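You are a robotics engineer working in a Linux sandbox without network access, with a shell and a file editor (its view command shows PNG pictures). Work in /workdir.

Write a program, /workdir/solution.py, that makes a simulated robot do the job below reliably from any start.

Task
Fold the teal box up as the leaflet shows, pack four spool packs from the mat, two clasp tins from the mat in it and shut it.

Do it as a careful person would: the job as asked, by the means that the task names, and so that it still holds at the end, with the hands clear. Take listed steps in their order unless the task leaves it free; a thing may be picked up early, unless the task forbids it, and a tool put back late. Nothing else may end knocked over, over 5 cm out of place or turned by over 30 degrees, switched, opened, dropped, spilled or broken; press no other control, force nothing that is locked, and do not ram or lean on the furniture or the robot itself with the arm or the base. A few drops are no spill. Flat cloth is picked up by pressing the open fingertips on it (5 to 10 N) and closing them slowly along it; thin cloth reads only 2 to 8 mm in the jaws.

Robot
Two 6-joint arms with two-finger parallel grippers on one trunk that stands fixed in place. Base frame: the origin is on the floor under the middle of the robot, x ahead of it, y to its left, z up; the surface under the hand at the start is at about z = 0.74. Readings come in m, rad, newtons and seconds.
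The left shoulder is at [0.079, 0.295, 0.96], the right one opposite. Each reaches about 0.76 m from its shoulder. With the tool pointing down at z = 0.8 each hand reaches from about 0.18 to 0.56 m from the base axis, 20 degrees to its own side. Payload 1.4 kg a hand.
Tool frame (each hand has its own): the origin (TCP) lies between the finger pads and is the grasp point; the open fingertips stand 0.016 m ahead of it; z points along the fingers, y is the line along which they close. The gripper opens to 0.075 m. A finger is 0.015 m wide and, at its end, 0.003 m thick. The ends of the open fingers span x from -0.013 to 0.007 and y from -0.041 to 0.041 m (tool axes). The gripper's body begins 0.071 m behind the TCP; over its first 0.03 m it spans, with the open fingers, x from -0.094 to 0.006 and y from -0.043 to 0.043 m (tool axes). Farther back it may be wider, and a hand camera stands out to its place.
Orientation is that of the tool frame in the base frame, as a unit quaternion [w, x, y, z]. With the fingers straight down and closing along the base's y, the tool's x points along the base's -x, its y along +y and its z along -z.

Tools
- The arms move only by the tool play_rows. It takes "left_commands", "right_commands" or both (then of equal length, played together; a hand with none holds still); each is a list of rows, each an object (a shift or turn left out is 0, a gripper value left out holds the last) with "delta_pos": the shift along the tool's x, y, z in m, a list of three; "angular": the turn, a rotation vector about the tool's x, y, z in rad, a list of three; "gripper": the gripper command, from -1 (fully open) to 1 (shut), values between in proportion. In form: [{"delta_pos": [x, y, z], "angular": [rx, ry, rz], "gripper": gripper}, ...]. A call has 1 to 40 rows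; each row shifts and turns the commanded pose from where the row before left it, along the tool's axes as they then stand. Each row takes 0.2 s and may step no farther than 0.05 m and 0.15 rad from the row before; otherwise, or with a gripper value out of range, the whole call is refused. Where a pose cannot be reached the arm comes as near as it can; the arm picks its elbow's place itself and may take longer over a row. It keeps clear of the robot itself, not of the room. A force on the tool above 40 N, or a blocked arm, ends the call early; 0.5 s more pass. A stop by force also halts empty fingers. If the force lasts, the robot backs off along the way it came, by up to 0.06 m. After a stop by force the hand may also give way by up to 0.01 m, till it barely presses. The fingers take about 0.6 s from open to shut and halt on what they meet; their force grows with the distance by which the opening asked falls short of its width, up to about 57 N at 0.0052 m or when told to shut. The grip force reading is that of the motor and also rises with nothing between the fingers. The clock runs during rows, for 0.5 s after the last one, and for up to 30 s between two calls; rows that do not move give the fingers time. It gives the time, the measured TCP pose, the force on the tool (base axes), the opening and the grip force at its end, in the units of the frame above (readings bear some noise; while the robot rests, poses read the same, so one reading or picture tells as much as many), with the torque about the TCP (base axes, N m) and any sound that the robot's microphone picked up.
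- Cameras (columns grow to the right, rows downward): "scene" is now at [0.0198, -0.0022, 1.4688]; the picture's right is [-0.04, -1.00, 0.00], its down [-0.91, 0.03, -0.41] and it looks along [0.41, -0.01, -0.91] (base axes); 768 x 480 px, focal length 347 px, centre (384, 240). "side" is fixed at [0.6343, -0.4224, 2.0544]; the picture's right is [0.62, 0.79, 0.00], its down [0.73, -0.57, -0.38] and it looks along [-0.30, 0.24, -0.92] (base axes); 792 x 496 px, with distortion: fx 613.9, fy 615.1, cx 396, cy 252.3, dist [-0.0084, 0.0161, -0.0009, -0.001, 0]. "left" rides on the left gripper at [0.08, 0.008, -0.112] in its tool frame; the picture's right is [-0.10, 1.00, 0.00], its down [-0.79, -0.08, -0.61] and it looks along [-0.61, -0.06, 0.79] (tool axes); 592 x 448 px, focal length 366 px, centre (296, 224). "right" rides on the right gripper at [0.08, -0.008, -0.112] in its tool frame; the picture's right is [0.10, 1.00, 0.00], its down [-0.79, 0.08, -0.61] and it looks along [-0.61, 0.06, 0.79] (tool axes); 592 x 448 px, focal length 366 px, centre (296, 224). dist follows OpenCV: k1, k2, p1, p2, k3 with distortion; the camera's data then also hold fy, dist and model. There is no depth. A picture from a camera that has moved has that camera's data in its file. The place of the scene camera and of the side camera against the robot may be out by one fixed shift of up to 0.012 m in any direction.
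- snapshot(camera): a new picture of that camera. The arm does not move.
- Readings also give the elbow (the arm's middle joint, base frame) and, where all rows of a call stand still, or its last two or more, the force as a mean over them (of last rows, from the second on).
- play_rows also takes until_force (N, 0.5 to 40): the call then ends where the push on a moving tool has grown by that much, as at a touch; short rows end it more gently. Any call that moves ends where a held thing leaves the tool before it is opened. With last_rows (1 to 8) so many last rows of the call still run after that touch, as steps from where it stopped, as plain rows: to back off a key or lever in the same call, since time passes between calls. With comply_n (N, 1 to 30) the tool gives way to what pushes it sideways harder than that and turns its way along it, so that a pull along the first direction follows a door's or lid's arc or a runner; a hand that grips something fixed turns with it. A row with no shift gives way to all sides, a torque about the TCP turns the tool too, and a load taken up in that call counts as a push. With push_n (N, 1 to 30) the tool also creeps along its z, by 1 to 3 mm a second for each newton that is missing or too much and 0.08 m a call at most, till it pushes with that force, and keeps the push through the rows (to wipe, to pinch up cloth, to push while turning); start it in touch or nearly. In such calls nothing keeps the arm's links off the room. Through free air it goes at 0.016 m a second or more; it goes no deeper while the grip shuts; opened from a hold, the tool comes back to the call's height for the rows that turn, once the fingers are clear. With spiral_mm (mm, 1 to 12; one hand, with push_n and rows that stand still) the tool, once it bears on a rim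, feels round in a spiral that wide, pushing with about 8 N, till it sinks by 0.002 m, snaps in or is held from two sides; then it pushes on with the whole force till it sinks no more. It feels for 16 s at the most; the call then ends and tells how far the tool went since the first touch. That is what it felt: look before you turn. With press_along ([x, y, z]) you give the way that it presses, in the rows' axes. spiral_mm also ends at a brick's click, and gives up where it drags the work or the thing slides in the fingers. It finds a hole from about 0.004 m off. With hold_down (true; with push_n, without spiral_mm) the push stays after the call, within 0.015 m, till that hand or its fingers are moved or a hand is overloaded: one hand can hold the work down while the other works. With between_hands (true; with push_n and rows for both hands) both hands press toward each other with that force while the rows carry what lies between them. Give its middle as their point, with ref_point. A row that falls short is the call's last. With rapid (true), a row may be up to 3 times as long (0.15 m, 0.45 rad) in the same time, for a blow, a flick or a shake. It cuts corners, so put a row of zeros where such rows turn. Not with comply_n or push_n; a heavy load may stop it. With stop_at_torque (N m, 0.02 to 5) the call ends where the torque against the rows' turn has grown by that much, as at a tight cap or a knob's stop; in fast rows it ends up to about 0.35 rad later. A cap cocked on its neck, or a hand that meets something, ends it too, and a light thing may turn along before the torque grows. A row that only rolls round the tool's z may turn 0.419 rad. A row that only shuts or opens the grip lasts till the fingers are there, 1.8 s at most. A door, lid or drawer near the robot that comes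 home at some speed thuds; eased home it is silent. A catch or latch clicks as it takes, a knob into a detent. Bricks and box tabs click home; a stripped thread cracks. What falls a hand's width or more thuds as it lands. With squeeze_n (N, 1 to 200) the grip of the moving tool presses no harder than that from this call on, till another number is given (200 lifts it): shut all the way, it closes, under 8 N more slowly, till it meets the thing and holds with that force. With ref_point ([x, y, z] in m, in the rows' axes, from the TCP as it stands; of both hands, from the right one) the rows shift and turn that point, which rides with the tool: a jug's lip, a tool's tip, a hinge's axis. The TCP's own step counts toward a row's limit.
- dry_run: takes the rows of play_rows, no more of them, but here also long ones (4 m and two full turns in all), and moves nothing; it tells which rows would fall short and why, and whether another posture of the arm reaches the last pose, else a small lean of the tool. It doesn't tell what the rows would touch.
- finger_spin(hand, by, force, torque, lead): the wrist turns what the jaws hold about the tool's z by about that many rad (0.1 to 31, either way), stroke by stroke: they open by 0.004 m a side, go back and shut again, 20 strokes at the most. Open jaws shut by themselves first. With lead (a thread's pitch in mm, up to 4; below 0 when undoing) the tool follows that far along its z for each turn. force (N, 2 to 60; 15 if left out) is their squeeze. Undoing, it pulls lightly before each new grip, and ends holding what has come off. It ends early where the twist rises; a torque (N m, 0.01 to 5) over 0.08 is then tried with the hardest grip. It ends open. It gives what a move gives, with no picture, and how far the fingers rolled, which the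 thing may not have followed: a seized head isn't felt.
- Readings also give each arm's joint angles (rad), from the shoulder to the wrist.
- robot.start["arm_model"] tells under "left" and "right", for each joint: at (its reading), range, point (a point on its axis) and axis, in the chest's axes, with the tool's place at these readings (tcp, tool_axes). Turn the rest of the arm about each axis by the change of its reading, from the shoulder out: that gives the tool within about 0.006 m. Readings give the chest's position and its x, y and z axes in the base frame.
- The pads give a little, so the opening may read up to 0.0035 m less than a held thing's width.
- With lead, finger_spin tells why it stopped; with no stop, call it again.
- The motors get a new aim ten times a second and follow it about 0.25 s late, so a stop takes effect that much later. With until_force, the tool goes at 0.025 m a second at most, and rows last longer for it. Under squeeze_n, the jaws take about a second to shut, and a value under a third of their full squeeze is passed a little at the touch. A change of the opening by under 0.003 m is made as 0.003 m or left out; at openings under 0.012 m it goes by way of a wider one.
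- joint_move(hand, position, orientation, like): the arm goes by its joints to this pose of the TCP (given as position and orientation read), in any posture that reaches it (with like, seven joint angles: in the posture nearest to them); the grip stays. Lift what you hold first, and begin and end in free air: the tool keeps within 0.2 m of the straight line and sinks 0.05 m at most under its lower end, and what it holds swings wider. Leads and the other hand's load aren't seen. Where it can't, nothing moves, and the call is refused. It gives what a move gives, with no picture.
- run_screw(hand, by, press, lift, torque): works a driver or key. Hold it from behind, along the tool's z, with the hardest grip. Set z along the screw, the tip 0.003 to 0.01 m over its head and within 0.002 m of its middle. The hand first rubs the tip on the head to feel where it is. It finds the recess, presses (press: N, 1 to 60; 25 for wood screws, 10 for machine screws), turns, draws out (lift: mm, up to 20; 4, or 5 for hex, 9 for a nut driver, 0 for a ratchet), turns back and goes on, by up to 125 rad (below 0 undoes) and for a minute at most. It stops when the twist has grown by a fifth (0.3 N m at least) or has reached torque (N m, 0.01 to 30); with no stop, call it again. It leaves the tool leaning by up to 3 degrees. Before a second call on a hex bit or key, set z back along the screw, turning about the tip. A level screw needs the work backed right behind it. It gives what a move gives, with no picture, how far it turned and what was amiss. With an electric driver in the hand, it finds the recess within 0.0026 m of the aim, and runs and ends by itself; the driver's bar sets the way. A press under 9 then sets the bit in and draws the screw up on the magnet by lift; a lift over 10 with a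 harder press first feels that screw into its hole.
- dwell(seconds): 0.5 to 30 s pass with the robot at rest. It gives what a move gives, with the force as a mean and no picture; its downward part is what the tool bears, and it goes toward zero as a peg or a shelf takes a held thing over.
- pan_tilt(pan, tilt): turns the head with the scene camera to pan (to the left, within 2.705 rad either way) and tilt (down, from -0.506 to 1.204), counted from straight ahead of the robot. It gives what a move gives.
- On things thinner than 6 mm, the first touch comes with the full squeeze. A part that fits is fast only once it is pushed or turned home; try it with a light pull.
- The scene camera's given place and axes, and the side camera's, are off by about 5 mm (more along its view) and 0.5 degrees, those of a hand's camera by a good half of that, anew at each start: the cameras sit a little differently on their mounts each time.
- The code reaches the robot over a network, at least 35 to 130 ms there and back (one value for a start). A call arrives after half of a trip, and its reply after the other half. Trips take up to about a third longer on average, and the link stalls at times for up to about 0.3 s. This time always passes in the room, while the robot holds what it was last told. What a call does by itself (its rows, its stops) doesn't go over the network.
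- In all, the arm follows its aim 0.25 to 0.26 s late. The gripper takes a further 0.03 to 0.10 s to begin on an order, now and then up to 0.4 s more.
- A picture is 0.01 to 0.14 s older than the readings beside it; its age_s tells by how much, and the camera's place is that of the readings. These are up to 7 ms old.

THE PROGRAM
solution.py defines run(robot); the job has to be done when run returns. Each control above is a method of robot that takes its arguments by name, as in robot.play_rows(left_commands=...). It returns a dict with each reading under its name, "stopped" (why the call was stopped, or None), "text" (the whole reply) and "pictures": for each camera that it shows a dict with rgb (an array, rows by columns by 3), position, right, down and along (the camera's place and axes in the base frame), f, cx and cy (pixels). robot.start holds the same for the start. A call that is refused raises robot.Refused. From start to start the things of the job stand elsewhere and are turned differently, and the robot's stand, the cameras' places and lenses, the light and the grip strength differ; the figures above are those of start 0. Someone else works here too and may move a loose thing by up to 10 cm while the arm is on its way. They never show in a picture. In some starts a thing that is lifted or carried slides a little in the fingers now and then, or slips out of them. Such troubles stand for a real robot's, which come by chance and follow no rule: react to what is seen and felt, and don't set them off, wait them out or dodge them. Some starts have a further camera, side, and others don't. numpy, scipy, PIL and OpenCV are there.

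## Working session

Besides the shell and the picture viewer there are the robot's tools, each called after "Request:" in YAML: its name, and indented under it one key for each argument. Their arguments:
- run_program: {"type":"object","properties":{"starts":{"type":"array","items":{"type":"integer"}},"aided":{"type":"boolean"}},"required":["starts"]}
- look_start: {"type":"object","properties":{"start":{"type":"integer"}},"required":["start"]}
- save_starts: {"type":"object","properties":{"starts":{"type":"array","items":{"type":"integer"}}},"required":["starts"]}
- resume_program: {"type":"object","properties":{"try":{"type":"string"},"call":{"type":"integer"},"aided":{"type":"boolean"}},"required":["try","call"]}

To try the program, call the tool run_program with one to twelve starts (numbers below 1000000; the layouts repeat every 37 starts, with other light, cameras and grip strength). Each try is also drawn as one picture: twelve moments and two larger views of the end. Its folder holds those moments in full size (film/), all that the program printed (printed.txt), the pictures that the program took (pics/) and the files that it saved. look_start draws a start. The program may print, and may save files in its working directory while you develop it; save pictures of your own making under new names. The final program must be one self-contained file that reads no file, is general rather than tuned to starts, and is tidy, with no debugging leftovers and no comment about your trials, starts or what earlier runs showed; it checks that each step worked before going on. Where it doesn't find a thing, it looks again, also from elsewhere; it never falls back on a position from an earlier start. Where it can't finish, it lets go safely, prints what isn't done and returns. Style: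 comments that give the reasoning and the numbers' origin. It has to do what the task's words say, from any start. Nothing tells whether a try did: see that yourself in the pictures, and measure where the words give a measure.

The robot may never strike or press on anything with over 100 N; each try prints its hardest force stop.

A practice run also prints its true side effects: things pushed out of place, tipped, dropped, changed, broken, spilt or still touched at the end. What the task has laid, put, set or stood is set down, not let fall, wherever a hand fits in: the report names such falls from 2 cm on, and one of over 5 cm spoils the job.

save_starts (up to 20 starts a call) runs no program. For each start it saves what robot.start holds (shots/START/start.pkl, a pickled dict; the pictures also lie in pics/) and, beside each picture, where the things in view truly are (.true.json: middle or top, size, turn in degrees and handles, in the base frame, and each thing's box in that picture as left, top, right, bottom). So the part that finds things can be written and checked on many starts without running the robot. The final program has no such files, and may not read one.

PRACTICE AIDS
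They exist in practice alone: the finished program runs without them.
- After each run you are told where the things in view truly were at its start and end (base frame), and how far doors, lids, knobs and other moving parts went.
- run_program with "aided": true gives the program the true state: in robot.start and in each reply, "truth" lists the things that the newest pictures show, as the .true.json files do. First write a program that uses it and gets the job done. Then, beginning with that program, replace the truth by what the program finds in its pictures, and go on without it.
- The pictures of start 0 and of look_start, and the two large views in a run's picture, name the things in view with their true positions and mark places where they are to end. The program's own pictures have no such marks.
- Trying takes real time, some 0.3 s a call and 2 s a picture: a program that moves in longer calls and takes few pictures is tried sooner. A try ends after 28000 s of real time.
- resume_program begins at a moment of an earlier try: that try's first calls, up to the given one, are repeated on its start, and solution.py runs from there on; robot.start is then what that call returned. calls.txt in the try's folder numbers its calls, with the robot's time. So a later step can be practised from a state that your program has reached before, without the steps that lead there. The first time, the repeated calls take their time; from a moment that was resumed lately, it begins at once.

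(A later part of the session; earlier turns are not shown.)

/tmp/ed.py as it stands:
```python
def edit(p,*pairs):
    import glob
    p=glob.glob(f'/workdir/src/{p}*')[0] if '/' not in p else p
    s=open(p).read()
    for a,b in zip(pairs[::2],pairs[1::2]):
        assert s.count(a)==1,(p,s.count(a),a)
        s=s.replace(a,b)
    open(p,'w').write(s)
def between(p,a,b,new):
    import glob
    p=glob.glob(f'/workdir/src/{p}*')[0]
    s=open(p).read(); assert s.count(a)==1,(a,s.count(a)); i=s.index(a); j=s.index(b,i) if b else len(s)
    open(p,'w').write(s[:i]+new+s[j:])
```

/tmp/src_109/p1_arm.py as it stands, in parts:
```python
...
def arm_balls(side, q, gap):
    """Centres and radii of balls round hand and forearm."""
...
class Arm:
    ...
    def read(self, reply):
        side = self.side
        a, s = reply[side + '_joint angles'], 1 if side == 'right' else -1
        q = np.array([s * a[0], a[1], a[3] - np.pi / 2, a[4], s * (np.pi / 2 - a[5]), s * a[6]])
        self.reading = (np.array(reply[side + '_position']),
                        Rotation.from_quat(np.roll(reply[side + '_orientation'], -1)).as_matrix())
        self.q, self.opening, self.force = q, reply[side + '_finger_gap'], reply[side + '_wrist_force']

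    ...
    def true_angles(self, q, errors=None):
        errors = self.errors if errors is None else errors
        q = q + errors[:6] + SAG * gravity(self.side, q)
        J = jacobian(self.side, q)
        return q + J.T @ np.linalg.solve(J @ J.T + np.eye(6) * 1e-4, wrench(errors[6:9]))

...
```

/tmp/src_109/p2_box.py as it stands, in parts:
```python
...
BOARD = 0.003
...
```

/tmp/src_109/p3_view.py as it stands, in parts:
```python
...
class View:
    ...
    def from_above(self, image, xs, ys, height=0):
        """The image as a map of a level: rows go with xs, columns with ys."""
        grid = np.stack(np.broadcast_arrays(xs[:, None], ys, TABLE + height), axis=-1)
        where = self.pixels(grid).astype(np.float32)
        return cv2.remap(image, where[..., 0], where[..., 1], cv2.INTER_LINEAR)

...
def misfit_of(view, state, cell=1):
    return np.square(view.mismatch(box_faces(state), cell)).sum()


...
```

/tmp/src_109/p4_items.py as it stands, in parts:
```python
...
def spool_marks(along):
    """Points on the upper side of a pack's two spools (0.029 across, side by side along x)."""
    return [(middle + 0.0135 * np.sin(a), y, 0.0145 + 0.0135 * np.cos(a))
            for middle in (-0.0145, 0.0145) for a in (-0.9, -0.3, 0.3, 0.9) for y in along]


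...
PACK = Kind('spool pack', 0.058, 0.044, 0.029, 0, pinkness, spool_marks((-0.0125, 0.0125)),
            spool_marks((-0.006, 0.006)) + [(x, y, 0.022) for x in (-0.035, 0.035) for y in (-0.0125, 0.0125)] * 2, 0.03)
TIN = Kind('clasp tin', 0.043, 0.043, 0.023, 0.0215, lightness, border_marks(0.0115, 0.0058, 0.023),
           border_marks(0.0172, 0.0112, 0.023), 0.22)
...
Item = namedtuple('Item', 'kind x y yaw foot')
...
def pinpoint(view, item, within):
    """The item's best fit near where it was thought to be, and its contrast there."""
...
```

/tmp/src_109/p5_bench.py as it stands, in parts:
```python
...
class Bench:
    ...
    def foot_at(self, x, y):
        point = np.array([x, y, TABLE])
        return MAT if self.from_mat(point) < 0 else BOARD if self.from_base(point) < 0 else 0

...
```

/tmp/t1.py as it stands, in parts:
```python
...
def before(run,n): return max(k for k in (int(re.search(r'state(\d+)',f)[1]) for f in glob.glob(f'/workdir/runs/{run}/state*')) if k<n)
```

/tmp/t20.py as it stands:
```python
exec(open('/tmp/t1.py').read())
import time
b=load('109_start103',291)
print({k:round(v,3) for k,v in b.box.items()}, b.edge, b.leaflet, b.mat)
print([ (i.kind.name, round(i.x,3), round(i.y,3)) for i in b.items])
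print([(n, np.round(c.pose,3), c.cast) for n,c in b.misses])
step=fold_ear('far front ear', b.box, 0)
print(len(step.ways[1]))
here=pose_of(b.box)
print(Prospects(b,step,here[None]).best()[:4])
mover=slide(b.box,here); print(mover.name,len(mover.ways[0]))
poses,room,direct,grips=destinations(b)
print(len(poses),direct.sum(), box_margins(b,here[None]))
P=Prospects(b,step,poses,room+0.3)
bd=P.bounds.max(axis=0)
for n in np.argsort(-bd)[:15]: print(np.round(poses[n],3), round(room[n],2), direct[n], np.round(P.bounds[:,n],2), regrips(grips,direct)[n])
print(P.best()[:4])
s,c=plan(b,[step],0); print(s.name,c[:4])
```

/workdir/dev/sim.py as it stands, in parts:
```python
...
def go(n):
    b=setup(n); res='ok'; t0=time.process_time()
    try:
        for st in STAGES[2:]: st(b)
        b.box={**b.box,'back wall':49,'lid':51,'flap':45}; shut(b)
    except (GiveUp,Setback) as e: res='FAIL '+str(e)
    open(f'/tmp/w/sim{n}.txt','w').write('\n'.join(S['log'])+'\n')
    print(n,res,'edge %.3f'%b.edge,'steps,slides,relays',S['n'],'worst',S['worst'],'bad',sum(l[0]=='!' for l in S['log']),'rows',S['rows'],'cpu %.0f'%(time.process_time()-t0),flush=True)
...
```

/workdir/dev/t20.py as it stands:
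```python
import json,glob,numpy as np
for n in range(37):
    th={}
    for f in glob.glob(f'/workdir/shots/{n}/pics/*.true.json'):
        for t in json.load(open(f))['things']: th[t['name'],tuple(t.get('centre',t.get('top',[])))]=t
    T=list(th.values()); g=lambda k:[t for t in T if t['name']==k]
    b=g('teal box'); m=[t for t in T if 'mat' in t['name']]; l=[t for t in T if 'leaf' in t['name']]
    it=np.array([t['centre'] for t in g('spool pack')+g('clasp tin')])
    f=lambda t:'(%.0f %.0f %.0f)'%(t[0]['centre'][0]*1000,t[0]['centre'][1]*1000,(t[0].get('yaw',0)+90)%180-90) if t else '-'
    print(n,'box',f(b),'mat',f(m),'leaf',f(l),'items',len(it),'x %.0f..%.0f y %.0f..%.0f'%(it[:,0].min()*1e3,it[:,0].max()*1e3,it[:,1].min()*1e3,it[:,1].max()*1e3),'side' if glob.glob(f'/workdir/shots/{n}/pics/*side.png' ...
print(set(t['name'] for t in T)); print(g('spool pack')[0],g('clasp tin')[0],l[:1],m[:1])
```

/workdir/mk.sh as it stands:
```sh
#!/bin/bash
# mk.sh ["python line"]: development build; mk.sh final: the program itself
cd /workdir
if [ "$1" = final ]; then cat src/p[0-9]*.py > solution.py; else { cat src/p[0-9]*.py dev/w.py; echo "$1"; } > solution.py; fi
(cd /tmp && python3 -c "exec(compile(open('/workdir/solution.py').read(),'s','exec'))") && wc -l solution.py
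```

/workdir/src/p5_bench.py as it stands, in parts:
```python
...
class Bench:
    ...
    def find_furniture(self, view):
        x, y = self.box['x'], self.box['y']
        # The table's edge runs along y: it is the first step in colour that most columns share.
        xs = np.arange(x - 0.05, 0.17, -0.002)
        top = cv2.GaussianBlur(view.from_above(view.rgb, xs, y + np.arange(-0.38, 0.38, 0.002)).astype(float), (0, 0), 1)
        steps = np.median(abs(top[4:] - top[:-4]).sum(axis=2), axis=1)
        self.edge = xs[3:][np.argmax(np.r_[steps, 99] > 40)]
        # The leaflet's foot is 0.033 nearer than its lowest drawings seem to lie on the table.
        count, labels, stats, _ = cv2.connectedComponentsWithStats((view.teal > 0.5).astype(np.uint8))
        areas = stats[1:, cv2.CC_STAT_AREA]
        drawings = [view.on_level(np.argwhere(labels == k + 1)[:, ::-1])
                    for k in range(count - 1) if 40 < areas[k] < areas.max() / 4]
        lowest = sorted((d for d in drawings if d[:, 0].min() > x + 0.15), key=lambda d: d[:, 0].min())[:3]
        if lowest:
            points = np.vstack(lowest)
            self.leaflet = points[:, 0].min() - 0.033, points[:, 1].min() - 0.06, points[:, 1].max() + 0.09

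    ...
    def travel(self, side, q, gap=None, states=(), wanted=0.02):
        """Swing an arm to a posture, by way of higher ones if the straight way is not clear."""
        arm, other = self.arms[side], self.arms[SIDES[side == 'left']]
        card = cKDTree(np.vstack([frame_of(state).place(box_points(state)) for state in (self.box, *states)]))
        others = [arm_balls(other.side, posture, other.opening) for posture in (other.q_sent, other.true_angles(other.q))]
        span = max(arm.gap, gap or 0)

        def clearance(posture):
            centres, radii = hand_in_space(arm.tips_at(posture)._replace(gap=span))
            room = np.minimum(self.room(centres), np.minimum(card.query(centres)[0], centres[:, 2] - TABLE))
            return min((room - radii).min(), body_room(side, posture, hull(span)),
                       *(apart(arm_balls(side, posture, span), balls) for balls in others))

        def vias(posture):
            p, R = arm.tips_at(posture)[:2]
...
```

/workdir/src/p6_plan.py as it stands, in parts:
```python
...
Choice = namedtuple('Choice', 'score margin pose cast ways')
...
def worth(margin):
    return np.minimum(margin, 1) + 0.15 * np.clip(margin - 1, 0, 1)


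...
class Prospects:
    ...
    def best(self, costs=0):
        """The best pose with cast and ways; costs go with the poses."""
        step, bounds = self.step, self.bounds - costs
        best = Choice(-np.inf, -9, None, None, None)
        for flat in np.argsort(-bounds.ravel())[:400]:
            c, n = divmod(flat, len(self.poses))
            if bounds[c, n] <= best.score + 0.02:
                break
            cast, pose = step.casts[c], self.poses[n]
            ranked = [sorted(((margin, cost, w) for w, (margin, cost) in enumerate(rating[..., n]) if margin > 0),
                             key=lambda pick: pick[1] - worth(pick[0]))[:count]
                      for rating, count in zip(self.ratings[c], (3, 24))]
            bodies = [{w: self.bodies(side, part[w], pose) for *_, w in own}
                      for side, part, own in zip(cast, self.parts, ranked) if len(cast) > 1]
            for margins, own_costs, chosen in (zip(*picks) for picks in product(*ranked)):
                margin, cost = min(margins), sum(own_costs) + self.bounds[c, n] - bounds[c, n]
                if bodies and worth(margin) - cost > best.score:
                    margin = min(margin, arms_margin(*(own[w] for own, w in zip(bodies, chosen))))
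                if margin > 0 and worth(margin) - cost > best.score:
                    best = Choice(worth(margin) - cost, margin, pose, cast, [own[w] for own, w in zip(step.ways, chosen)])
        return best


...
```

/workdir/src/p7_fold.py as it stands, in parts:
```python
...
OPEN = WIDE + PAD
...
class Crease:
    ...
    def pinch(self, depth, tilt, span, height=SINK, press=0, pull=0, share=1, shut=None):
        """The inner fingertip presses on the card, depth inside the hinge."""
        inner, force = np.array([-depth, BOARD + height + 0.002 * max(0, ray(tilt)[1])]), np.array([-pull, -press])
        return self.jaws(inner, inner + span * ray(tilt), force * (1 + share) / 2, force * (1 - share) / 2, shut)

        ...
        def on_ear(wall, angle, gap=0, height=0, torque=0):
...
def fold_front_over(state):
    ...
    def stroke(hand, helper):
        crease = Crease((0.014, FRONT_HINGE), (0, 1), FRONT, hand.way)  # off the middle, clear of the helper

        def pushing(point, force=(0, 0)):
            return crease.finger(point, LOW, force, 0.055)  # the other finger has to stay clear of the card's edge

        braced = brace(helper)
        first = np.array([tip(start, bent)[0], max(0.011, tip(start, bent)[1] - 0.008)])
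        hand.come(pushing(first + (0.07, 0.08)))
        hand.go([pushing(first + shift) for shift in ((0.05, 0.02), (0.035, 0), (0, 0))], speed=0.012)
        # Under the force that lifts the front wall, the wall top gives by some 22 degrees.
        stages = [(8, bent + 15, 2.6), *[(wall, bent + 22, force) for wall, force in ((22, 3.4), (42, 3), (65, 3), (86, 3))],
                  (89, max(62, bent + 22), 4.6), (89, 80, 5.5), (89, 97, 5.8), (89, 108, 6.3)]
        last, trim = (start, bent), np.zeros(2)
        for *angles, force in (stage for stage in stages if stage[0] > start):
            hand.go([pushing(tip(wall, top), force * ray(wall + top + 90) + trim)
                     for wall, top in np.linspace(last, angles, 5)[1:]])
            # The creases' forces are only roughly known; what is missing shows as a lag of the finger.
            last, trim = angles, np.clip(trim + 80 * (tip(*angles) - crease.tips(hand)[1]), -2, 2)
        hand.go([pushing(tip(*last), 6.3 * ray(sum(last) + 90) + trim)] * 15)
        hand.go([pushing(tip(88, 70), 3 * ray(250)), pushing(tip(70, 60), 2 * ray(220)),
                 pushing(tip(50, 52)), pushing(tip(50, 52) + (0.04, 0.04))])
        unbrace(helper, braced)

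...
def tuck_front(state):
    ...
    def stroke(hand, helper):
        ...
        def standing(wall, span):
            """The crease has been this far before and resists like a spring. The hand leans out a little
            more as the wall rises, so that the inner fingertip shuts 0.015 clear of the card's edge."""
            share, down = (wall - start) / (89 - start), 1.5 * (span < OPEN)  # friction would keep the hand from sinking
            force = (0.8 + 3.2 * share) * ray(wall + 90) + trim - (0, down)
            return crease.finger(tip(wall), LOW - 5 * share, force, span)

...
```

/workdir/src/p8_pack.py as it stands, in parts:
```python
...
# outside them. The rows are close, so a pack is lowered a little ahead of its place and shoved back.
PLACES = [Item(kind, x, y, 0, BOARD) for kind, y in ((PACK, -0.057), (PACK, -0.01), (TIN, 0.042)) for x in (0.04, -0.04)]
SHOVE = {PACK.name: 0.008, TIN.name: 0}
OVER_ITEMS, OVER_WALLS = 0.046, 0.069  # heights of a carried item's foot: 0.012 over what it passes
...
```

```bash
cd /workdir && exec 2>&1; sed -n 188,195p src/p3_view.py; sed -n 30,37p src/p4_items.py; sed -n 84,93p src/p4_items.py; sed -n 236,240p src/p7_fold.py; sed -n 278,282p src/p7_fold.py; sed -n 600,604p src/p7_fold.py
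```

```text
    def doubt(fit):
        """A panel looks much alike on both sides of where it faces the camera.
        Most likely a stroke has worked; failing that, it has done nothing."""
        idle = 18 if 'near wall' in before else 42  # the near wall's cut edge faces the camera and tells well
        return misfit_of(view, fit, 2) + sum(min((fit[name] - expected[name]) ** 2, (fit[name] - angle) ** 2 + idle ** 2)
                                             for name, angle in before.items()) / 15 ** 2

    # No crease rests much beyond a right angle. Panels in a chain hide one another, so they are scanned together.
# A thing is told by a feature that is high at some marks on it and low at others: a pack by the
# thread that shows on both sides of its 0.019 band, a tin by the 0.028 x 0.016 label on its grey
# round lid. It is gripped across its width, along x. least is about what empty places score at the most.
Kind = namedtuple('Kind', 'name width length height rounding feature high low least')
PACK = Kind('spool pack', 0.058, 0.044, 0.029, 0, pinkness, spool_marks((-0.0125, 0.0125)),
            spool_marks((-0.006, 0.006)) + [(x, y, 0.022) for x in (-0.035, 0.035) for y in (-0.0125, 0.0125)] * 2, 0.03)
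TIN = Kind('clasp tin', 0.043, 0.043, 0.023, 0.0215, lightness, border_marks(0.0115, 0.0058, 0.023),
           border_marks(0.0172, 0.0112, 0.023), 0.22)
    yaws = np.arange(0, 180, 15)
    scores = match(view, kind, xs, ys, yaws, MAT)
    best, found = scores.max(axis=0), []
    for other in taken:
        best[np.hypot(xs[:, None] - other.x, ys - other.y) < 0.036] = -1
    for _ in range(count + 2):
        i, j = np.unravel_index(best.argmax(), best.shape)
        found.append(pinpoint(view, Item(kind, xs[i], ys[j], yaws[scores[:, i, j].argmax()], foot_at(xs[i], ys[j])), 0.008))
        best[np.hypot(xs[:, None] - xs[i], ys - ys[j]) < 0.036] = -1
    return [item for item, score in sorted(found, key=lambda fit: -fit[1])[:count] if score > kind.least]
        aims = [on_ear(87, a, torque=0.25) for a in np.arange(top, angle, -6)[::-1]]
        hand.go(aims + aims[-1:] * HOLD, turning=0.12)
        hand.go([on_ear(87, a) for a in np.linspace(top, 90, 8)] + [on_ear(87, 90, 0.025), on_ear(87, 90, 0.025, 0.045)],
                turning=0.14, closing=0.012)
        unpin(helper)
        hand.relax()
        hand.go([own.pinch(depth + 0.002, 17, min(OPEN, span + 0.012), press=8), own.pinch(depth + 0.004, 17, OPEN, 0.01),
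                 own.pinch(depth + 0.004, 10, OPEN, 0.04)], speed=0.008, squeeze_n=200)
        hand.go([own.pinch(0.021, 12, PAD, 0.04), own.pinch(0.021, 12, PAD, 0.02)], closing=0.015)
        hand.go([own.pinch(0.021, 12, PAD, 0.004, press=3), own.pinch(0.021, 12, PAD, press=17)], speed=GENTLY)
    # It is kept bent till it is 0.02 deep in the box, as the lid bobs up when the flap is let go.
    for slope, flap, radius, force in ((29, 85, 0.028, 1.5), (26, 100, 0.028, 3), (22, 108, 0.028, 4), (18, 108, 0.028, 4),
                                       (14, 106, 0.025, 4), (11, 102, 0.02, 3), (8, 98, 0.015, 3)):
        lead(on_flap(slope, flap, radius, force, 1 if slope > 12 else 2), 0.7 * force)
    for slope, force in ((6, 2), (2, 3), (0, 5), (0, 8)):
```

```bash
cd /workdir && exec 2>&1; python3 - <<'EOF'
exec(open('/tmp/ed.py').read())
edit('p3','''        return misfit_of(view, fit, 2) + sum(min((fit[name] - expected[name]) ** 2, (fit[name] - angle) ** 2 + idle ** 2)
                                             for name, angle in before.items()) / 15 ** 2
''','''        surprise = sum(min((fit[name] - expected[name]) ** 2, (fit[name] - angle) ** 2 + idle ** 2)
                       for name, angle in before.items())
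        return misfit_of(view, fit, 2) + surprise / 15 ** 2
''')
edit('p4','''            spool_marks((-0.006, 0.006)) + [(x, y, 0.022) for x in (-0.035, 0.035) for y in (-0.0125, 0.0125)] * 2, 0.03)
''','''            spool_marks((-0.006, 0.006)) + list(product((-0.035, 0.035), (-0.0125, 0.0125), [0.022])) * 2, 0.03)
''','''        found.append(pinpoint(view, Item(kind, xs[i], ys[j], yaws[scores[:, i, j].argmax()], foot_at(xs[i], ys[j])), 0.008))
''','''        guess = Item(kind, xs[i], ys[j], yaws[scores[:, i, j].argmax()], foot_at(xs[i], ys[j]))
        found.append(pinpoint(view, guess, 0.008))
''')
edit('p5','''        top = cv2.GaussianBlur(view.from_above(view.rgb, xs, y + np.arange(-0.38, 0.38, 0.002)).astype(float), (0, 0), 1)
''','''        top = view.from_above(view.rgb, xs, y + np.arange(-0.38, 0.38, 0.002))
        top = cv2.GaussianBlur(top.astype(float), (0, 0), 1)
''','''        others = [arm_balls(other.side, posture, other.opening) for posture in (other.q_sent, other.true_angles(other.q))]
''','''        others = [arm_balls(other.side, posture, other.opening)
                  for posture in (other.q_sent, other.true_angles(other.q))]
''')
edit('p6','''                    best = Choice(worth(margin) - cost, margin, pose, cast, [own[w] for own, w in zip(step.ways, chosen)])
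''','''                    ways = [own[w] for own, w in zip(step.ways, chosen)]
                    best = Choice(worth(margin) - cost, margin, pose, cast, ways)
''')
edit('p7','''        hand.go([on_ear(87, a) for a in np.linspace(top, 90, 8)] + [on_ear(87, 90, 0.025), on_ear(87, 90, 0.025, 0.045)],
                turning=0.14, closing=0.012)
''','''        back = [on_ear(87, a) for a in np.linspace(top, 90, 8)]
        hand.go(back + [on_ear(87, 90, 0.025, height) for height in (0, 0.045)], turning=0.14, closing=0.012)
''','''        hand.go([own.pinch(depth + 0.002, 17, min(OPEN, span + 0.012), press=8), own.pinch(depth + 0.004, 17, OPEN, 0.01),
                 own.pinch(depth + 0.004, 10, OPEN, 0.04)], speed=0.008, squeeze_n=200)
''','''        hand.go([own.pinch(depth + 0.002, 17, min(OPEN, span + 0.012), press=8),
                 own.pinch(depth + 0.004, 17, OPEN, 0.01), own.pinch(depth + 0.004, 10, OPEN, 0.04)],
                speed=0.008, squeeze_n=200)
''','''        stages = [(8, bent + 15, 2.6), *[(wall, bent + 22, force) for wall, force in ((22, 3.4), (42, 3), (65, 3), (86, 3))],
''','''        stages = [(8, bent + 15, 2.6), (22, bent + 22, 3.4), *[(wall, bent + 22, 3) for wall in (42, 65, 86)],
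''','''            share, down = (wall - start) / (89 - start), 1.5 * (span < OPEN)  # friction would keep the hand from sinking
''','''            share = (wall - start) / (89 - start)
            down = 1.5 * (span < OPEN)  # as the jaws shut the hand has to sink, against its joints' friction
''','''    for slope, flap, radius, force in ((29, 85, 0.028, 1.5), (26, 100, 0.028, 3), (22, 108, 0.028, 4), (18, 108, 0.028, 4),
                                       (14, 106, 0.025, 4), (11, 102, 0.02, 3), (8, 98, 0.015, 3)):
''','''    for slope, flap, radius, force in ((29, 85, 0.028, 1.5), (26, 100, 0.028, 3), (22, 108, 0.028, 4),
                                       (18, 108, 0.028, 4), (14, 106, 0.025, 4), (11, 102, 0.02, 3), (8, 98, 0.015, 3)):
''')
edit('p8','''PLACES = [Item(kind, x, y, 0, BOARD) for kind, y in ((PACK, -0.057), (PACK, -0.01), (TIN, 0.042)) for x in (0.04, -0.04)]
''','''ROWS = [(PACK, -0.057), (PACK, -0.01), (TIN, 0.042)]
PLACES = [Item(kind, x, y, 0, BOARD) for kind, y in ROWS for x in (0.04, -0.04)]
''')
EOF
./mk.sh final; python3 /tmp/unused.py; grep -n "ROWS" src/*.py; ./mk.sh "CAP=3600"; (python3 dev/sim.py 1 > /tmp/sim_a.txt 2>&1 &) ; python3 dev/sim.py 2; python3 /tmp/t20.py | tail -2;  cat /tmp/sim_a.txt; cp -r src /tmp/src_111
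```

```text
2494 solution.py
unused run
src/p8_pack.py:7:ROWS = [(PACK, -0.057), (PACK, -0.01), (TIN, 0.042)]
src/p8_pack.py:8:PLACES = [Item(kind, x, y, 0, BOARD) for kind, y in ROWS for x in (0.04, -0.04)]
2597 solution.py
2 ok edge 0.278 steps,slides,relays [27, 11, 2] worst (0.62, 'far back ear') bad 0 rows 6300 cpu 63
(np.float64(0.4027705675176267), np.float64(0.5000000000000004), array([ 0.442, -0.315,  0.   ]), ('right', 'left'))
carry (np.float64(1.15), np.float64(5.2008273124196664), array([  0.46 ,  -0.193, -16.424]), ('right',))
1 ok edge 0.280 steps,slides,relays [27, 12, 0] worst (0.86, 'far front ear') bad 0 rows 6198 cpu 51
```

Request:
run_program:
  starts: [1000,1001,1002,1003,1004,1005,1006,1007,1008,1009,1010,1011]
  aided: false

```text
start 1000: the program ran to its end; ended at 2252 s after 820 calls; force stops 0; side effects: none; picture: runs/111_start1000/film.png
truly, at the start (base frame, m): teal box middle [0.434, -0.23, 0.741], turned -179.0 degrees; spool pack middle [0.458, 0.065, 0.759], turned -77.0 degrees; teal box inside top [0.434, -0.232, 0.743], turned -179.0 degrees; spool pack middle [0.359, 0.148, 0.759], turned -79.0 degrees; spool pack middle [0.447, 0.159, 0.759], turned -85.0 degrees; spool pack middle [0.371, 0.055, 0.759], turned -88.0 degrees; clasp tin middle [0.534, 0.169, 0.756], turned -83.0 degrees; clasp tin middle [0.545, 0.076, 0.756], turned -83.0 degrees; teal box right front ear middle [0.309, -0.119, 0.741], turned to -0.0 degrees (shut 90.0, open 0.0); teal box right side middle [0.311, -0.232, 0.741], turned to 0.0 degrees (shut 90.0, open 0.0); teal box wall top middle [0.432, -0.087, 0.741], turned to -0.0 degrees (shut 90.0, open 0.0); teal box inner wall middle [0.432, -0.057, 0.741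], turned to -0.0 degrees (shut 90.0, open 0.0); teal box front wall middle [0.432, -0.117, 0.741], turned to -0.0 degrees (shut 90.0, open 0.0); teal box right back ear middle [0.312, -0.344, 0.741], turned to 0.0 degrees (shut 90.0, open 0.0); mat middle [0.452, 0.112, 0.742], turned -83.0 degrees; teal box left front ear middle [0.555, -0.116, 0.741], turned to -0.0 degrees (shut 90.0, open 0.0)
truly, at the end (base frame, m): teal box middle [0.393, -0.137, 0.741], turned 180.0 degrees; spool pack middle [0.432, -0.197, 0.757], turned 1.0 degrees; spool pack middle [0.352, -0.193, 0.757], turned -180.0 degrees; spool pack middle [0.431, -0.151, 0.757], turned -1.0 degrees; spool pack middle [0.355, -0.138, 0.757], turned 174.0 degrees; clasp tin middle [0.433, -0.101, 0.754], turned -13.0 degrees; clasp tin middle [0.353, -0.094, 0.754], turned 169.0 degrees; teal box right back ear middle [0.325, -0.22, 0.768], turned to 90.0 degrees (shut 90.0, open 0.0); teal box back wall middle [0.392, -0.224, 0.768], turned to 88.7 degrees (shut 90.0, open 0.0)
truly, parts that move: teal box right front ear turns from 90 (shut) to 0 (open) degrees: -0 at the start, -34.1 to 154.5 on the way, 89.6 at the end; teal box right side turns from 90 (shut) to 0 (open) degrees: 0 at the start, 0 to 149.9 on the way, 89.4 at the end; teal box wall top turns from 90 (shut) to 0 (open) degrees: -0 at the start, -0.3 to 98.5 on the way, 80.2 at the end; teal box inner wall turns from 90 (shut) to 0 (open) degrees: -0 at the start, -0 to 109.9 on the way, 98.9 at the end; teal box front wall turns from 90 (shut) to 0 (open) degrees: -0 at the start, -0.4 to 90.5 on the way, 89.6 at the end; teal box right back ear turns from 90 (shut) to 0 (open) degrees: 0 at the start, -34.5 to 154.3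 on the way, 90 at the end; teal box left front ear turns from 90 (shut) to 0 (open) degrees: -0 at the start, -37.1 to 154.1 on the way, 89.6 at the end; teal box right lid wing turns from 90 (shut) to 0 (open) degrees: 0 at the start, 0 to 150.5 on the way, 88.1 at the end
666 spool pack: the spool pack is not squarely in the jaws
689 spool pack: the spool pack seems to have been moved
754 clasp tin: the clasp tin seems to have been moved
820 DONE
d fW9 fW25 fW86 c nW13 nW27 nW63 c nW88 c nbe90 nfe91 c ffe90 c fbe91 c wt35 c FW52 c iw40 c iw97 t t c fg11 fg26 fg89 fg92 c ng10 ng23 c ng85 c fl8 fl21 fl65 BW31 ir ir ir ir il il il ir il ir ir c lid93 | [384 -135 -1] fW=90 nW=90 ffe=90 nfe=90 fbe=90 nbe=90 FW=90 wt=83 iw=97 BW=91 lid=93 fl=87 fg=89 ng=89 3391s

start 1001: the program ran to its end; ended at 1926 s after 709 calls; force stops 0; side effects: none; picture: runs/111_start1001/film.png
truly, at the start (base frame, m): teal box middle [0.476, -0.126, 0.741], turned -170.0 degrees; spool pack middle [0.499, 0.161, 0.759], turned -94.0 degrees; teal box inside top [0.476, -0.128, 0.743], turned -170.0 degrees; spool pack middle [0.412, 0.176, 0.759], turned -105.0 degrees; spool pack middle [0.515, 0.253, 0.759], turned -102.0 degrees; spool pack middle [0.429, 0.269, 0.759], turned -96.0 degrees; clasp tin middle [0.586, 0.146, 0.756], turned -100.0 degrees; clasp tin middle [0.602, 0.238, 0.756], turned -100.0 degrees; teal box right front ear middle [0.336, -0.036, 0.741], turned to -0.0 degrees (shut 90.0, open 0.0); teal box right side middle [0.355, -0.147, 0.741], turned to 0.0 degrees (shut 90.0, open 0.0); teal box front wall middle [0.457, -0.014, 0.741], turned to -0.0 degrees (shut 90.0, open 0.0); teal box wall top middle [0.452, 0.015, 0.741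], turned to -0.0 degrees (shut 90.0, open 0.0); teal box inner wall middle [0.446, 0.044, 0.741], turned to -0.0 degrees (shut 90.0, open 0.0); teal box right back ear middle [0.374, -0.258, 0.741], turned to 0.0 degrees (shut 90.0, open 0.0); teal box back wall middle [0.496, -0.237, 0.741], turned to -0.0 degrees (shut 90.0, open 0.0); teal box left front ear middle [0.578, 0.006, 0.741], turned to -0.0 degrees (shut 90.0, open 0.0)
truly, at the end (base frame, m): teal box middle [0.453, -0.09, 0.741], turned -174.0 degrees; spool pack middle [0.419, -0.152, 0.757], turned 6.0 degrees; teal box inside top [0.453, -0.091, 0.743], turned -174.0 degrees; spool pack middle [0.499, -0.143, 0.757], turned 6.0 degrees; spool pack middle [0.418, -0.107, 0.757], turned -174.0 degrees; spool pack middle [0.494, -0.095, 0.757], turned -174.0 degrees; clasp tin middle [0.409, -0.057, 0.754], turned -166.0 degrees; clasp tin middle [0.489, -0.048, 0.754], turned -166.0 degrees; teal box right back ear middle [0.394, -0.179, 0.768], turned to 89.5 degrees (shut 90.0, open 0.0)
truly, parts that move: teal box right front ear turns from 90 (shut) to 0 (open) degrees: -0 at the start, -34.7 to 155.4 on the way, 89.6 at the end; teal box right side turns from 90 (shut) to 0 (open) degrees: 0 at the start, 0 to 150 on the way, 89.7 at the end; teal box front wall turns from 90 (shut) to 0 (open) degrees: -0 at the start, -1.4 to 90.6 on the way, 89.5 at the end; teal box wall top turns from 90 (shut) to 0 (open) degrees: -0 at the start, -0.3 to 98.5 on the way, 80.5 at the end; teal box inner wall turns from 90 (shut) to 0 (open) degrees: -0 at the start, -0.5 to 109.1 on the way, 98.6 at the end; teal box right back ear turns from 90 (shut) to 0 (open) degrees: 0 at the start, -35.1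 to 154 on the way, 89.5 at the end; teal box back wall turns from 90 (shut) to 0 (open) degrees: -0 at the start, -1.1 to 90.5 on the way, 87.2 at the end; teal box left front ear turns from 90 (shut) to 0 (open) degrees: -0 at the start, -30.5 to 153.9 on the way, 89.6 at the end
557 spool pack: the spool pack is not squarely in the jaws
709 DONE
d nW12 nW27 nW65 c fW11 fW24 fW87 nW88 c nbe91 nfe91 c fbe91 ffe89 c wt24 c FW52 c iw97 ng16 ng32 c ng85 c fg8 fg19 fg89 c fl7 fl19 fl59 c BW34 il ir il il ir il il il il ir lid88 lid94 | [452 -78 5] fW=90 nW=90 ffe=90 nfe=90 fbe=90 nbe=90 FW=90 wt=83 iw=97 BW=90 lid=94 fl=86 fg=89 ng=89 2816s

start 1002: the program ran to its end; ended at 1897 s after 688 calls; force stops 0; side effects: none; picture: runs/111_start1002/film.png
truly, at the start (base frame, m): teal box middle [0.349, -0.203, 0.741], turned -166.0 degrees; spool pack middle [0.368, 0.128, 0.759], turned -100.0 degrees; teal box inside top [0.349, -0.205, 0.743], turned -166.0 degrees; spool pack middle [0.464, 0.215, 0.759], turned -97.0 degrees; spool pack middle [0.376, 0.222, 0.759], turned -91.0 degrees; spool pack middle [0.456, 0.121, 0.759], turned -89.0 degrees; clasp tin middle [0.551, 0.207, 0.756], turned -95.0 degrees; clasp tin middle [0.543, 0.114, 0.756], turned -95.0 degrees; mat middle [0.46, 0.168, 0.742], turned -95.0 degrees; teal box right front ear middle [0.202, -0.125, 0.741], turned to -0.0 degrees (shut 90.0, open 0.0); teal box front wall middle [0.321, -0.094, 0.741], turned to -0.0 degrees (shut 90.0, open 0.0); teal box wall top middle [0.313, -0.065, 0.741], turned to -0.0 degrees (shut 90.0, open 0.0); teal box inner wall middle [0.306, -0.036, 0.741], turned to -0.0 degrees (shut 90.0, open 0.0); teal box right side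 middle [0.229, -0.234, 0.741], turned to 0.0 degrees (shut 90.0, open 0.0); teal box left front ear middle [0.44, -0.064, 0.741], turned to -0.0 degrees (shut 90.0, open 0.0); teal box left side middle [0.468, -0.173, 0.741], turned to 0.0 degrees (shut 90.0, open 0.0)
truly, at the end (base frame, m): teal box middle [0.405, -0.177, 0.741], turned 180.0 degrees; spool pack middle [0.364, -0.235, 0.757], turned 180.0 degrees; teal box inside top [0.405, -0.178, 0.743], turned 180.0 degrees; spool pack middle [0.447, -0.236, 0.757], turned 1.0 degrees; spool pack middle [0.365, -0.185, 0.757], turned -180.0 degrees; spool pack middle [0.447, -0.185, 0.757], turned 180.0 degrees; clasp tin middle [0.366, -0.138, 0.754], turned -134.0 degrees; clasp tin middle [0.446, -0.139, 0.754], turned 169.0 degrees; teal box right back ear middle [0.338, -0.26, 0.768], turned to 89.5 degrees (shut 90.0, open 0.0); teal box back wall middle [0.405, -0.264, 0.768], turned to 88.4 degrees (shut 90.0, open 0.0); teal box right lid wing middle [0.312, -0.18, 0.77], turned to 88.1 degrees (shut 90.0, open 0.0); teal box right side middle [0.308, -0.177, 0.768], turned to 89.6 degrees (shut 90.0, open 0.0); teal box left back ear middle [0.472, -0.26, 0.768], turned to 89.5 degrees (shut 90.0, open 0.0); teal box lid middle [0.405, -0.183, 0.791], turned to 93.9 degrees (shut 90.0, open 0.0)
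truly, parts that move: teal box right front ear turns from 90 (shut) to 0 (open) degrees: -0 at the start, -34.6 to 154.6 on the way, 89.6 at the end; teal box front wall turns from 90 (shut) to 0 (open) degrees: -0 at the start, -1.6 to 90.6 on the way, 89.5 at the end; teal box wall top turns from 90 (shut) to 0 (open) degrees: -0 at the start, -0.3 to 98.3 on the way, 90.6 at the end; teal box inner wall turns from 90 (shut) to 0 (open) degrees: -0 at the start, -0.2 to 109.1 on the way, 88.6 at the end; teal box right side turns from 90 (shut) to 0 (open) degrees: 0 at the start, 0 to 149.9 on the way, 89.6 at the end; teal box left front ear turns from 90 (shut) to 0 (open) degrees: -0 at the start, -27.8 to 154.6 on the way, 89.6 at the end; teal box left side turns from 90 (shut) to 0 (open) degrees: 0 at the start, 0 to 148.3 on the way, 89.6 at the end; teal box right lid wing turns from 90 (shut) to 0 (open) degrees: 0 at the start, 0 to 150.4 on the way, 88.1 at the end
563 spool pack: the spool pack seems to have been moved
600 clasp tin: the clasp tin seems to have been moved
632 clasp tin: the clasp tin seems to have been moved
688 DONE
fW7 fW9 fW22 fW87 c nW5 nW18 nW67 c nW84 nbe92 c nfe87 ffe89 c fbe92 wt32 FW49 c iw97 t ng8 ng23 fg23 fg90 c ng82 c fl12 fl28 fl59 c BW33 ir il ir il il il il il il c ir ir lid90 | [401 -184 -0] fW=90 nW=90 ffe=90 nfe=90 fbe=90 nbe=90 FW=90 wt=83 iw=97 BW=92 lid=90 fl=87 fg=89 ng=89 2698s

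start 1003: the program ran to its end; ended at 1757 s after 640 calls; force stops 0; side effects: none; picture: runs/111_start1003/film.png
truly, at the start (base frame, m): teal box middle [0.399, -0.215, 0.741], turned -170.0 degrees; spool pack middle [0.409, 0.11, 0.759], turned -88.0 degrees; teal box inside top [0.399, -0.216, 0.743], turned -170.0 degrees; spool pack middle [0.328, 0.21, 0.759], turned -90.0 degrees; spool pack middle [0.416, 0.204, 0.759], turned -96.0 degrees; spool pack middle [0.322, 0.116, 0.759], turned -99.0 degrees; clasp tin middle [0.497, 0.105, 0.756], turned -94.0 degrees; clasp tin middle [0.503, 0.199, 0.756], turned -94.0 degrees; mat middle [0.413, 0.157, 0.742], turned -94.0 degrees; teal box right front ear middle [0.258, -0.126, 0.741], turned to -0.0 degrees (shut 90.0, open 0.0); teal box inner wall middle [0.368, -0.045, 0.741], turned to -0.0 degrees (shut 90.0, open 0.0); teal box wall top middle [0.373, -0.074, 0.741], turned to -0.0 degrees (shut 90.0, open 0.0); teal box front wall middle [0.378, -0.103, 0.741], turned to -0.0 degrees (shut 90.0, open 0.0); teal box right side middle [0.278, -0.237, 0.741], turned to 0.0 degrees (shut 90.0, open 0.0); teal box left front ear middle [0.5, -0.082, 0.741], turned to -0.0 degrees (shut 90.0, open 0.0); teal box left side middle [0.52, -0.193, 0.741], turned to 0.0 degrees (shut 90.0, open 0.0)
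truly, at the end (base frame, m): teal box middle [0.461, -0.047, 0.741], turned 165.0 degrees; spool pack middle [0.485, -0.115, 0.757], turned 166.0 degrees; teal box inside top [0.46, -0.048, 0.743], turned 165.0 degrees; spool pack middle [0.408, -0.092, 0.757], turned 165.0 degrees; spool pack middle [0.42, -0.042, 0.757], turned 164.0 degrees; spool pack middle [0.495, -0.068, 0.757], turned -15.0 degrees; clasp tin middle [0.509, -0.026, 0.754], turned -123.0 degrees; clasp tin middle [0.433, 0.009, 0.754], turned -64.0 degrees; mat middle [0.413, 0.157, 0.742], turned -94.0 degrees
truly, parts that move: teal box right front ear turns from 90 (shut) to 0 (open) degrees: -0 at the start, -33.7 to 154.4 on the way, 89.6 at the end; teal box inner wall turns from 90 (shut) to 0 (open) degrees: -0 at the start, -0 to 99 on the way, 96.8 at the end; teal box wall top turns from 90 (shut) to 0 (open) degrees: -0 at the start, -0.3 to 98.6 on the way, 82.3 at the end; teal box front wall turns from 90 (shut) to 0 (open) degrees: -0 at the start, -3 to 90.5 on the way, 89.5 at the end; teal box right side turns from 90 (shut) to 0 (open) degrees: 0 at the start, 0 to 149.7 on the way, 89.6 at the end; teal box left front ear turns from 90 (shut) to 0 (open) degrees: -0 at the start, -30.3 to 154.5 on the way, 89.6 at the end; teal box left side turns from 90 (shut) to 0 (open) degrees: 0 at the start, 0 to 149 on the way, 89.9 at the end; teal box right lid wing turns from 90 (shut) to 0 (open) degrees: 0 at the start, 0 to 151.2 on the way, 88 at the end
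561 clasp tin: the clasp tin seems to have been moved
640 DONE
nW9 nW24 nW66 fW9 fW24 fW87 c nW85 nbe90 c nfe87 c fbe92 c ffe89 wt34 c FW51 c iw97 ng8 ng23 fg10 fg26 fg89 fg92 c ng85 fl11 fl26 fl65 BW29 ir ir il il ir il il ir c lid91 | [456 -59 -15] fW=90 nW=90 ffe=90 nfe=90 fbe=90 nbe=90 FW=90 wt=83 iw=97 BW=90 lid=91 fl=87 fg=89 ng=89 2659s

start 1004: the program ran to its end; ended at 1864 s after 689 calls; force stops 2, the hardest at 40 N; side effects: none; picture: runs/111_start1004/film.png
truly, at the start (base frame, m): teal box middle [0.398, -0.197, 0.741], turned -156.0 degrees; spool pack middle [0.395, 0.188, 0.759], turned -105.0 degrees; teal box inside top [0.398, -0.198, 0.743], turned -156.0 degrees; spool pack middle [0.289, 0.115, 0.759], turned -108.0 degrees; spool pack middle [0.375, 0.096, 0.759], turned -97.0 degrees; spool pack middle [0.309, 0.207, 0.759], turned -99.0 degrees; clasp tin middle [0.461, 0.077, 0.756], turned -103.0 degrees; clasp tin middle [0.481, 0.168, 0.756], turned -103.0 degrees; teal box front wall middle [0.352, -0.093, 0.741], turned to -0.0 degrees (shut 90.0, open 0.0); teal box wall top middle [0.34, -0.066, 0.741], turned to -0.0 degrees (shut 90.0, open 0.0); mat middle [0.385, 0.142, 0.742], turned -103.0 degrees; teal box inner wall middle [0.328, -0.039, 0.741], turned to -0.0 degrees (shut 90.0, open 0.0); teal box right front ear middle [0.24, -0.144, 0.741], turned to -0.0 degrees (shut 90.0, open 0.0); teal box right side middle [0.285, -0.246, 0.741], turned to 0.0 degrees (shut 90.0, open 0.0); teal box left front ear middle [0.465, -0.044, 0.741], turned to -0.0 degrees (shut 90.0, open 0.0); teal box left side middle [0.51, -0.147, 0.741], turned to 0.0 degrees (shut 90.0, open 0.0)
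truly, at the end (base frame, m): teal box middle [0.386, -0.135, 0.741], turned -180.0 degrees; spool pack middle [0.425, -0.194, 0.757], turned 1.0 degrees; teal box inside top [0.386, -0.137, 0.743], turned -180.0 degrees; spool pack middle [0.345, -0.193, 0.757], turned 0.0 degrees; spool pack middle [0.346, -0.141, 0.757], turned 175.0 degrees; spool pack middle [0.426, -0.142, 0.757], turned -1.0 degrees; clasp tin middle [0.427, -0.092, 0.754], turned -49.0 degrees; clasp tin middle [0.346, -0.097, 0.754], turned 112.0 degrees; teal box right back ear middle [0.319, -0.218, 0.768], turned to 89.8 degrees (shut 90.0, open 0.0); teal box back wall middle [0.386, -0.223, 0.768], turned to 87.8 degrees (shut 90.0, open 0.0); mat middle [0.385, 0.142, 0.742], turned -103.0 degrees
truly, parts that move: teal box front wall turns from 90 (shut) to 0 (open) degrees: -0 at the start, -1.2 to 90.5 on the way, 89.5 at the end; teal box wall top turns from 90 (shut) to 0 (open) degrees: -0 at the start, -0.3 to 98.4 on the way, 80.7 at the end; teal box inner wall turns from 90 (shut) to 0 (open) degrees: -0 at the start, -0.4 to 102.4 on the way, 98.4 at the end; teal box right front ear turns from 90 (shut) to 0 (open) degrees: -0 at the start, -28 to 154.9 on the way, 89.6 at the end; teal box right side turns from 90 (shut) to 0 (open) degrees: 0 at the start, 0 to 148.4 on the way, 88.7 at the end; teal box left front ear turns from 90 (shut) to 0 (open) degrees: -0 at the start, -32.4 to 154.4 on the way, 89.6 at the end; teal box left side turns from 90 (shut) to 0 (open) degrees: 0 at the start, 0 to 149.5 on the way, 90.1 at the end; teal box right lid wing turns from 90 (shut) to 0 (open) degrees: 0 at the start, 0 to 150.8 on the way, 88.1 at the end
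79 near wall: stopped in row 2 (right hand): the force on the tool passed its limit at 40 N (the readings are fro
104 near wall: stopped in row 2 (right hand): the force on the tool passed its limit at 40 N (the readings are fro
553 spool pack: the spool pack seems to have been moved
689 DONE
nW1 nW3 nW2 d fW19 fW87 nW2 nW17 nW86 c nbe93 nfe90 c ffe90 c fbe91 c wt28 c FW49 c iw97 ng17 ng32 c fg13 fg27 fg89 fg92 c ng84 c fl18 fl65 BW35 ir ir il il il ir ir il ir c lid92 | [384 -136 -0] fW=90 nW=90 ffe=90 nfe=90 fbe=90 nbe=90 FW=90 wt=83 iw=97 BW=90 lid=92 fl=83 fg=89 ng=89 2810s

start 1005: the program ran to its end; ended at 2008 s after 735 calls; force stops 0; side effects: none; picture: runs/111_start1005/film.png
truly, at the start (base frame, m): teal box middle [0.43, -0.085, 0.741], turned 157.0 degrees; spool pack middle [0.406, 0.315, 0.759], turned -84.0 degrees; teal box inside top [0.43, -0.087, 0.743], turned 157.0 degrees; spool pack middle [0.319, 0.303, 0.759], turned -78.0 degrees; spool pack middle [0.332, 0.21, 0.759], turned -87.0 degrees; spool pack middle [0.419, 0.222, 0.759], turned -76.0 degrees; clasp tin middle [0.494, 0.327, 0.756], turned -82.0 degrees; clasp tin middle [0.506, 0.233, 0.756], turned -82.0 degrees; teal box right side middle [0.316, -0.038, 0.741], turned to 0.0 degrees (shut 90.0, open 0.0); teal box right back ear middle [0.273, -0.142, 0.741], turned to 0.0 degrees (shut 90.0, open 0.0); teal box right front ear middle [0.36, 0.066, 0.741], turned to -0.0 degrees (shut 90.0, open 0.0); mat middle [0.413, 0.268, 0.742], turned -82.0 degrees; teal box back wall middle [0.387, -0.19, 0.741], turned to -0.0 degrees (shut 90.0, open 0.0); teal box front wall middle [0.474, 0.019, 0.741], turned to -0.0 degrees (shut 90.0,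 open 0.0); teal box right lid wing middle [0.24, -0.25, 0.741], turned to 0.0 degrees (shut 90.0, open 0.0); teal box wall top middle [0.485, 0.047, 0.741], turned to -0.0 degrees (shut 90.0, open 0.0)
truly, at the end (base frame, m): teal box middle [0.399, -0.077, 0.741], turned -165.0 degrees; spool pack middle [0.452, -0.122, 0.757], turned -162.0 degrees; spool pack middle [0.376, -0.146, 0.757], turned 15.0 degrees; spool pack middle [0.442, -0.077, 0.757], turned -165.0 degrees; spool pack middle [0.362, -0.092, 0.757], turned -169.0 degrees; clasp tin middle [0.427, -0.031, 0.754], turned -96.0 degrees; clasp tin middle [0.35, -0.05, 0.754], turned -154.0 degrees; mat middle [0.413, 0.268, 0.742], turned -82.0 degrees; teal box right back ear middle [0.356, -0.176, 0.768], turned to 89.5 degrees (shut 90.0, open 0.0)
truly, parts that move: teal box right side turns from 90 (shut) to 0 (open) degrees: 0 at the start, 0 to 149.7 on the way, 89.7 at the end; teal box right back ear turns from 90 (shut) to 0 (open) degrees: 0 at the start, -34.4 to 154.2 on the way, 89.5 at the end; teal box right front ear turns from 90 (shut) to 0 (open) degrees: -0 at the start, -34 to 155 on the way, 89.6 at the end; teal box back wall turns from 90 (shut) to 0 (open) degrees: -0 at the start, -0.4 to 90.5 on the way, 88 at the end; teal box front wall turns from 90 (shut) to 0 (open) degrees: -0 at the start, -2 to 90.5 on the way, 89.5 at the end; teal box right lid wing turns from 90 (shut) to 0 (open) degrees: 0 at the start, 0 to 151.4 on the way, 88 at the end; teal box wall top turns from 90 (shut) to 0 (open) degrees: -0 at the start, -0.2 to 98.6 on the way, 81.2 at the end; teal box lid flap turns from 90 (shut) to 0 (open) degrees: 0 at the start, 0 to 109.9 on the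 way, 85.6 at the end
507 spool pack: right hand out of reach, approached as far as the arm can: row 5 (row 5: the arm would meet the ro
522 spool pack: right hand out of reach, approached as far as the arm can: row 3 (row 3: the arm would meet the ro
622 spool pack: right hand out of reach, approached as far as the arm can: row 5 (row 5: the arm would meet the ro
735 DONE
nW9 nW25 nW84 c fW10 fW21 fW88 nW87 fbe92 c nbe92 nfe88 c ffe90 c wt28 c FW51 c iw97 ng10 ng25 c fg11 fg25 fg89 ng86 fl6 fl25 fl64 c BW32 il ir ir il il ir il il il ir ir il il il il lid91 | [406 -87 15] fW=90 nW=90 ffe=90 nfe=90 fbe=90 nbe=90 FW=90 wt=83 iw=97 BW=91 lid=91 fl=87 fg=89 ng=89 2951s

start 1006: the program ran to its end; ended at 2027 s after 744 calls; force stops 0; side effects: none; picture: runs/111_start1006/film.png
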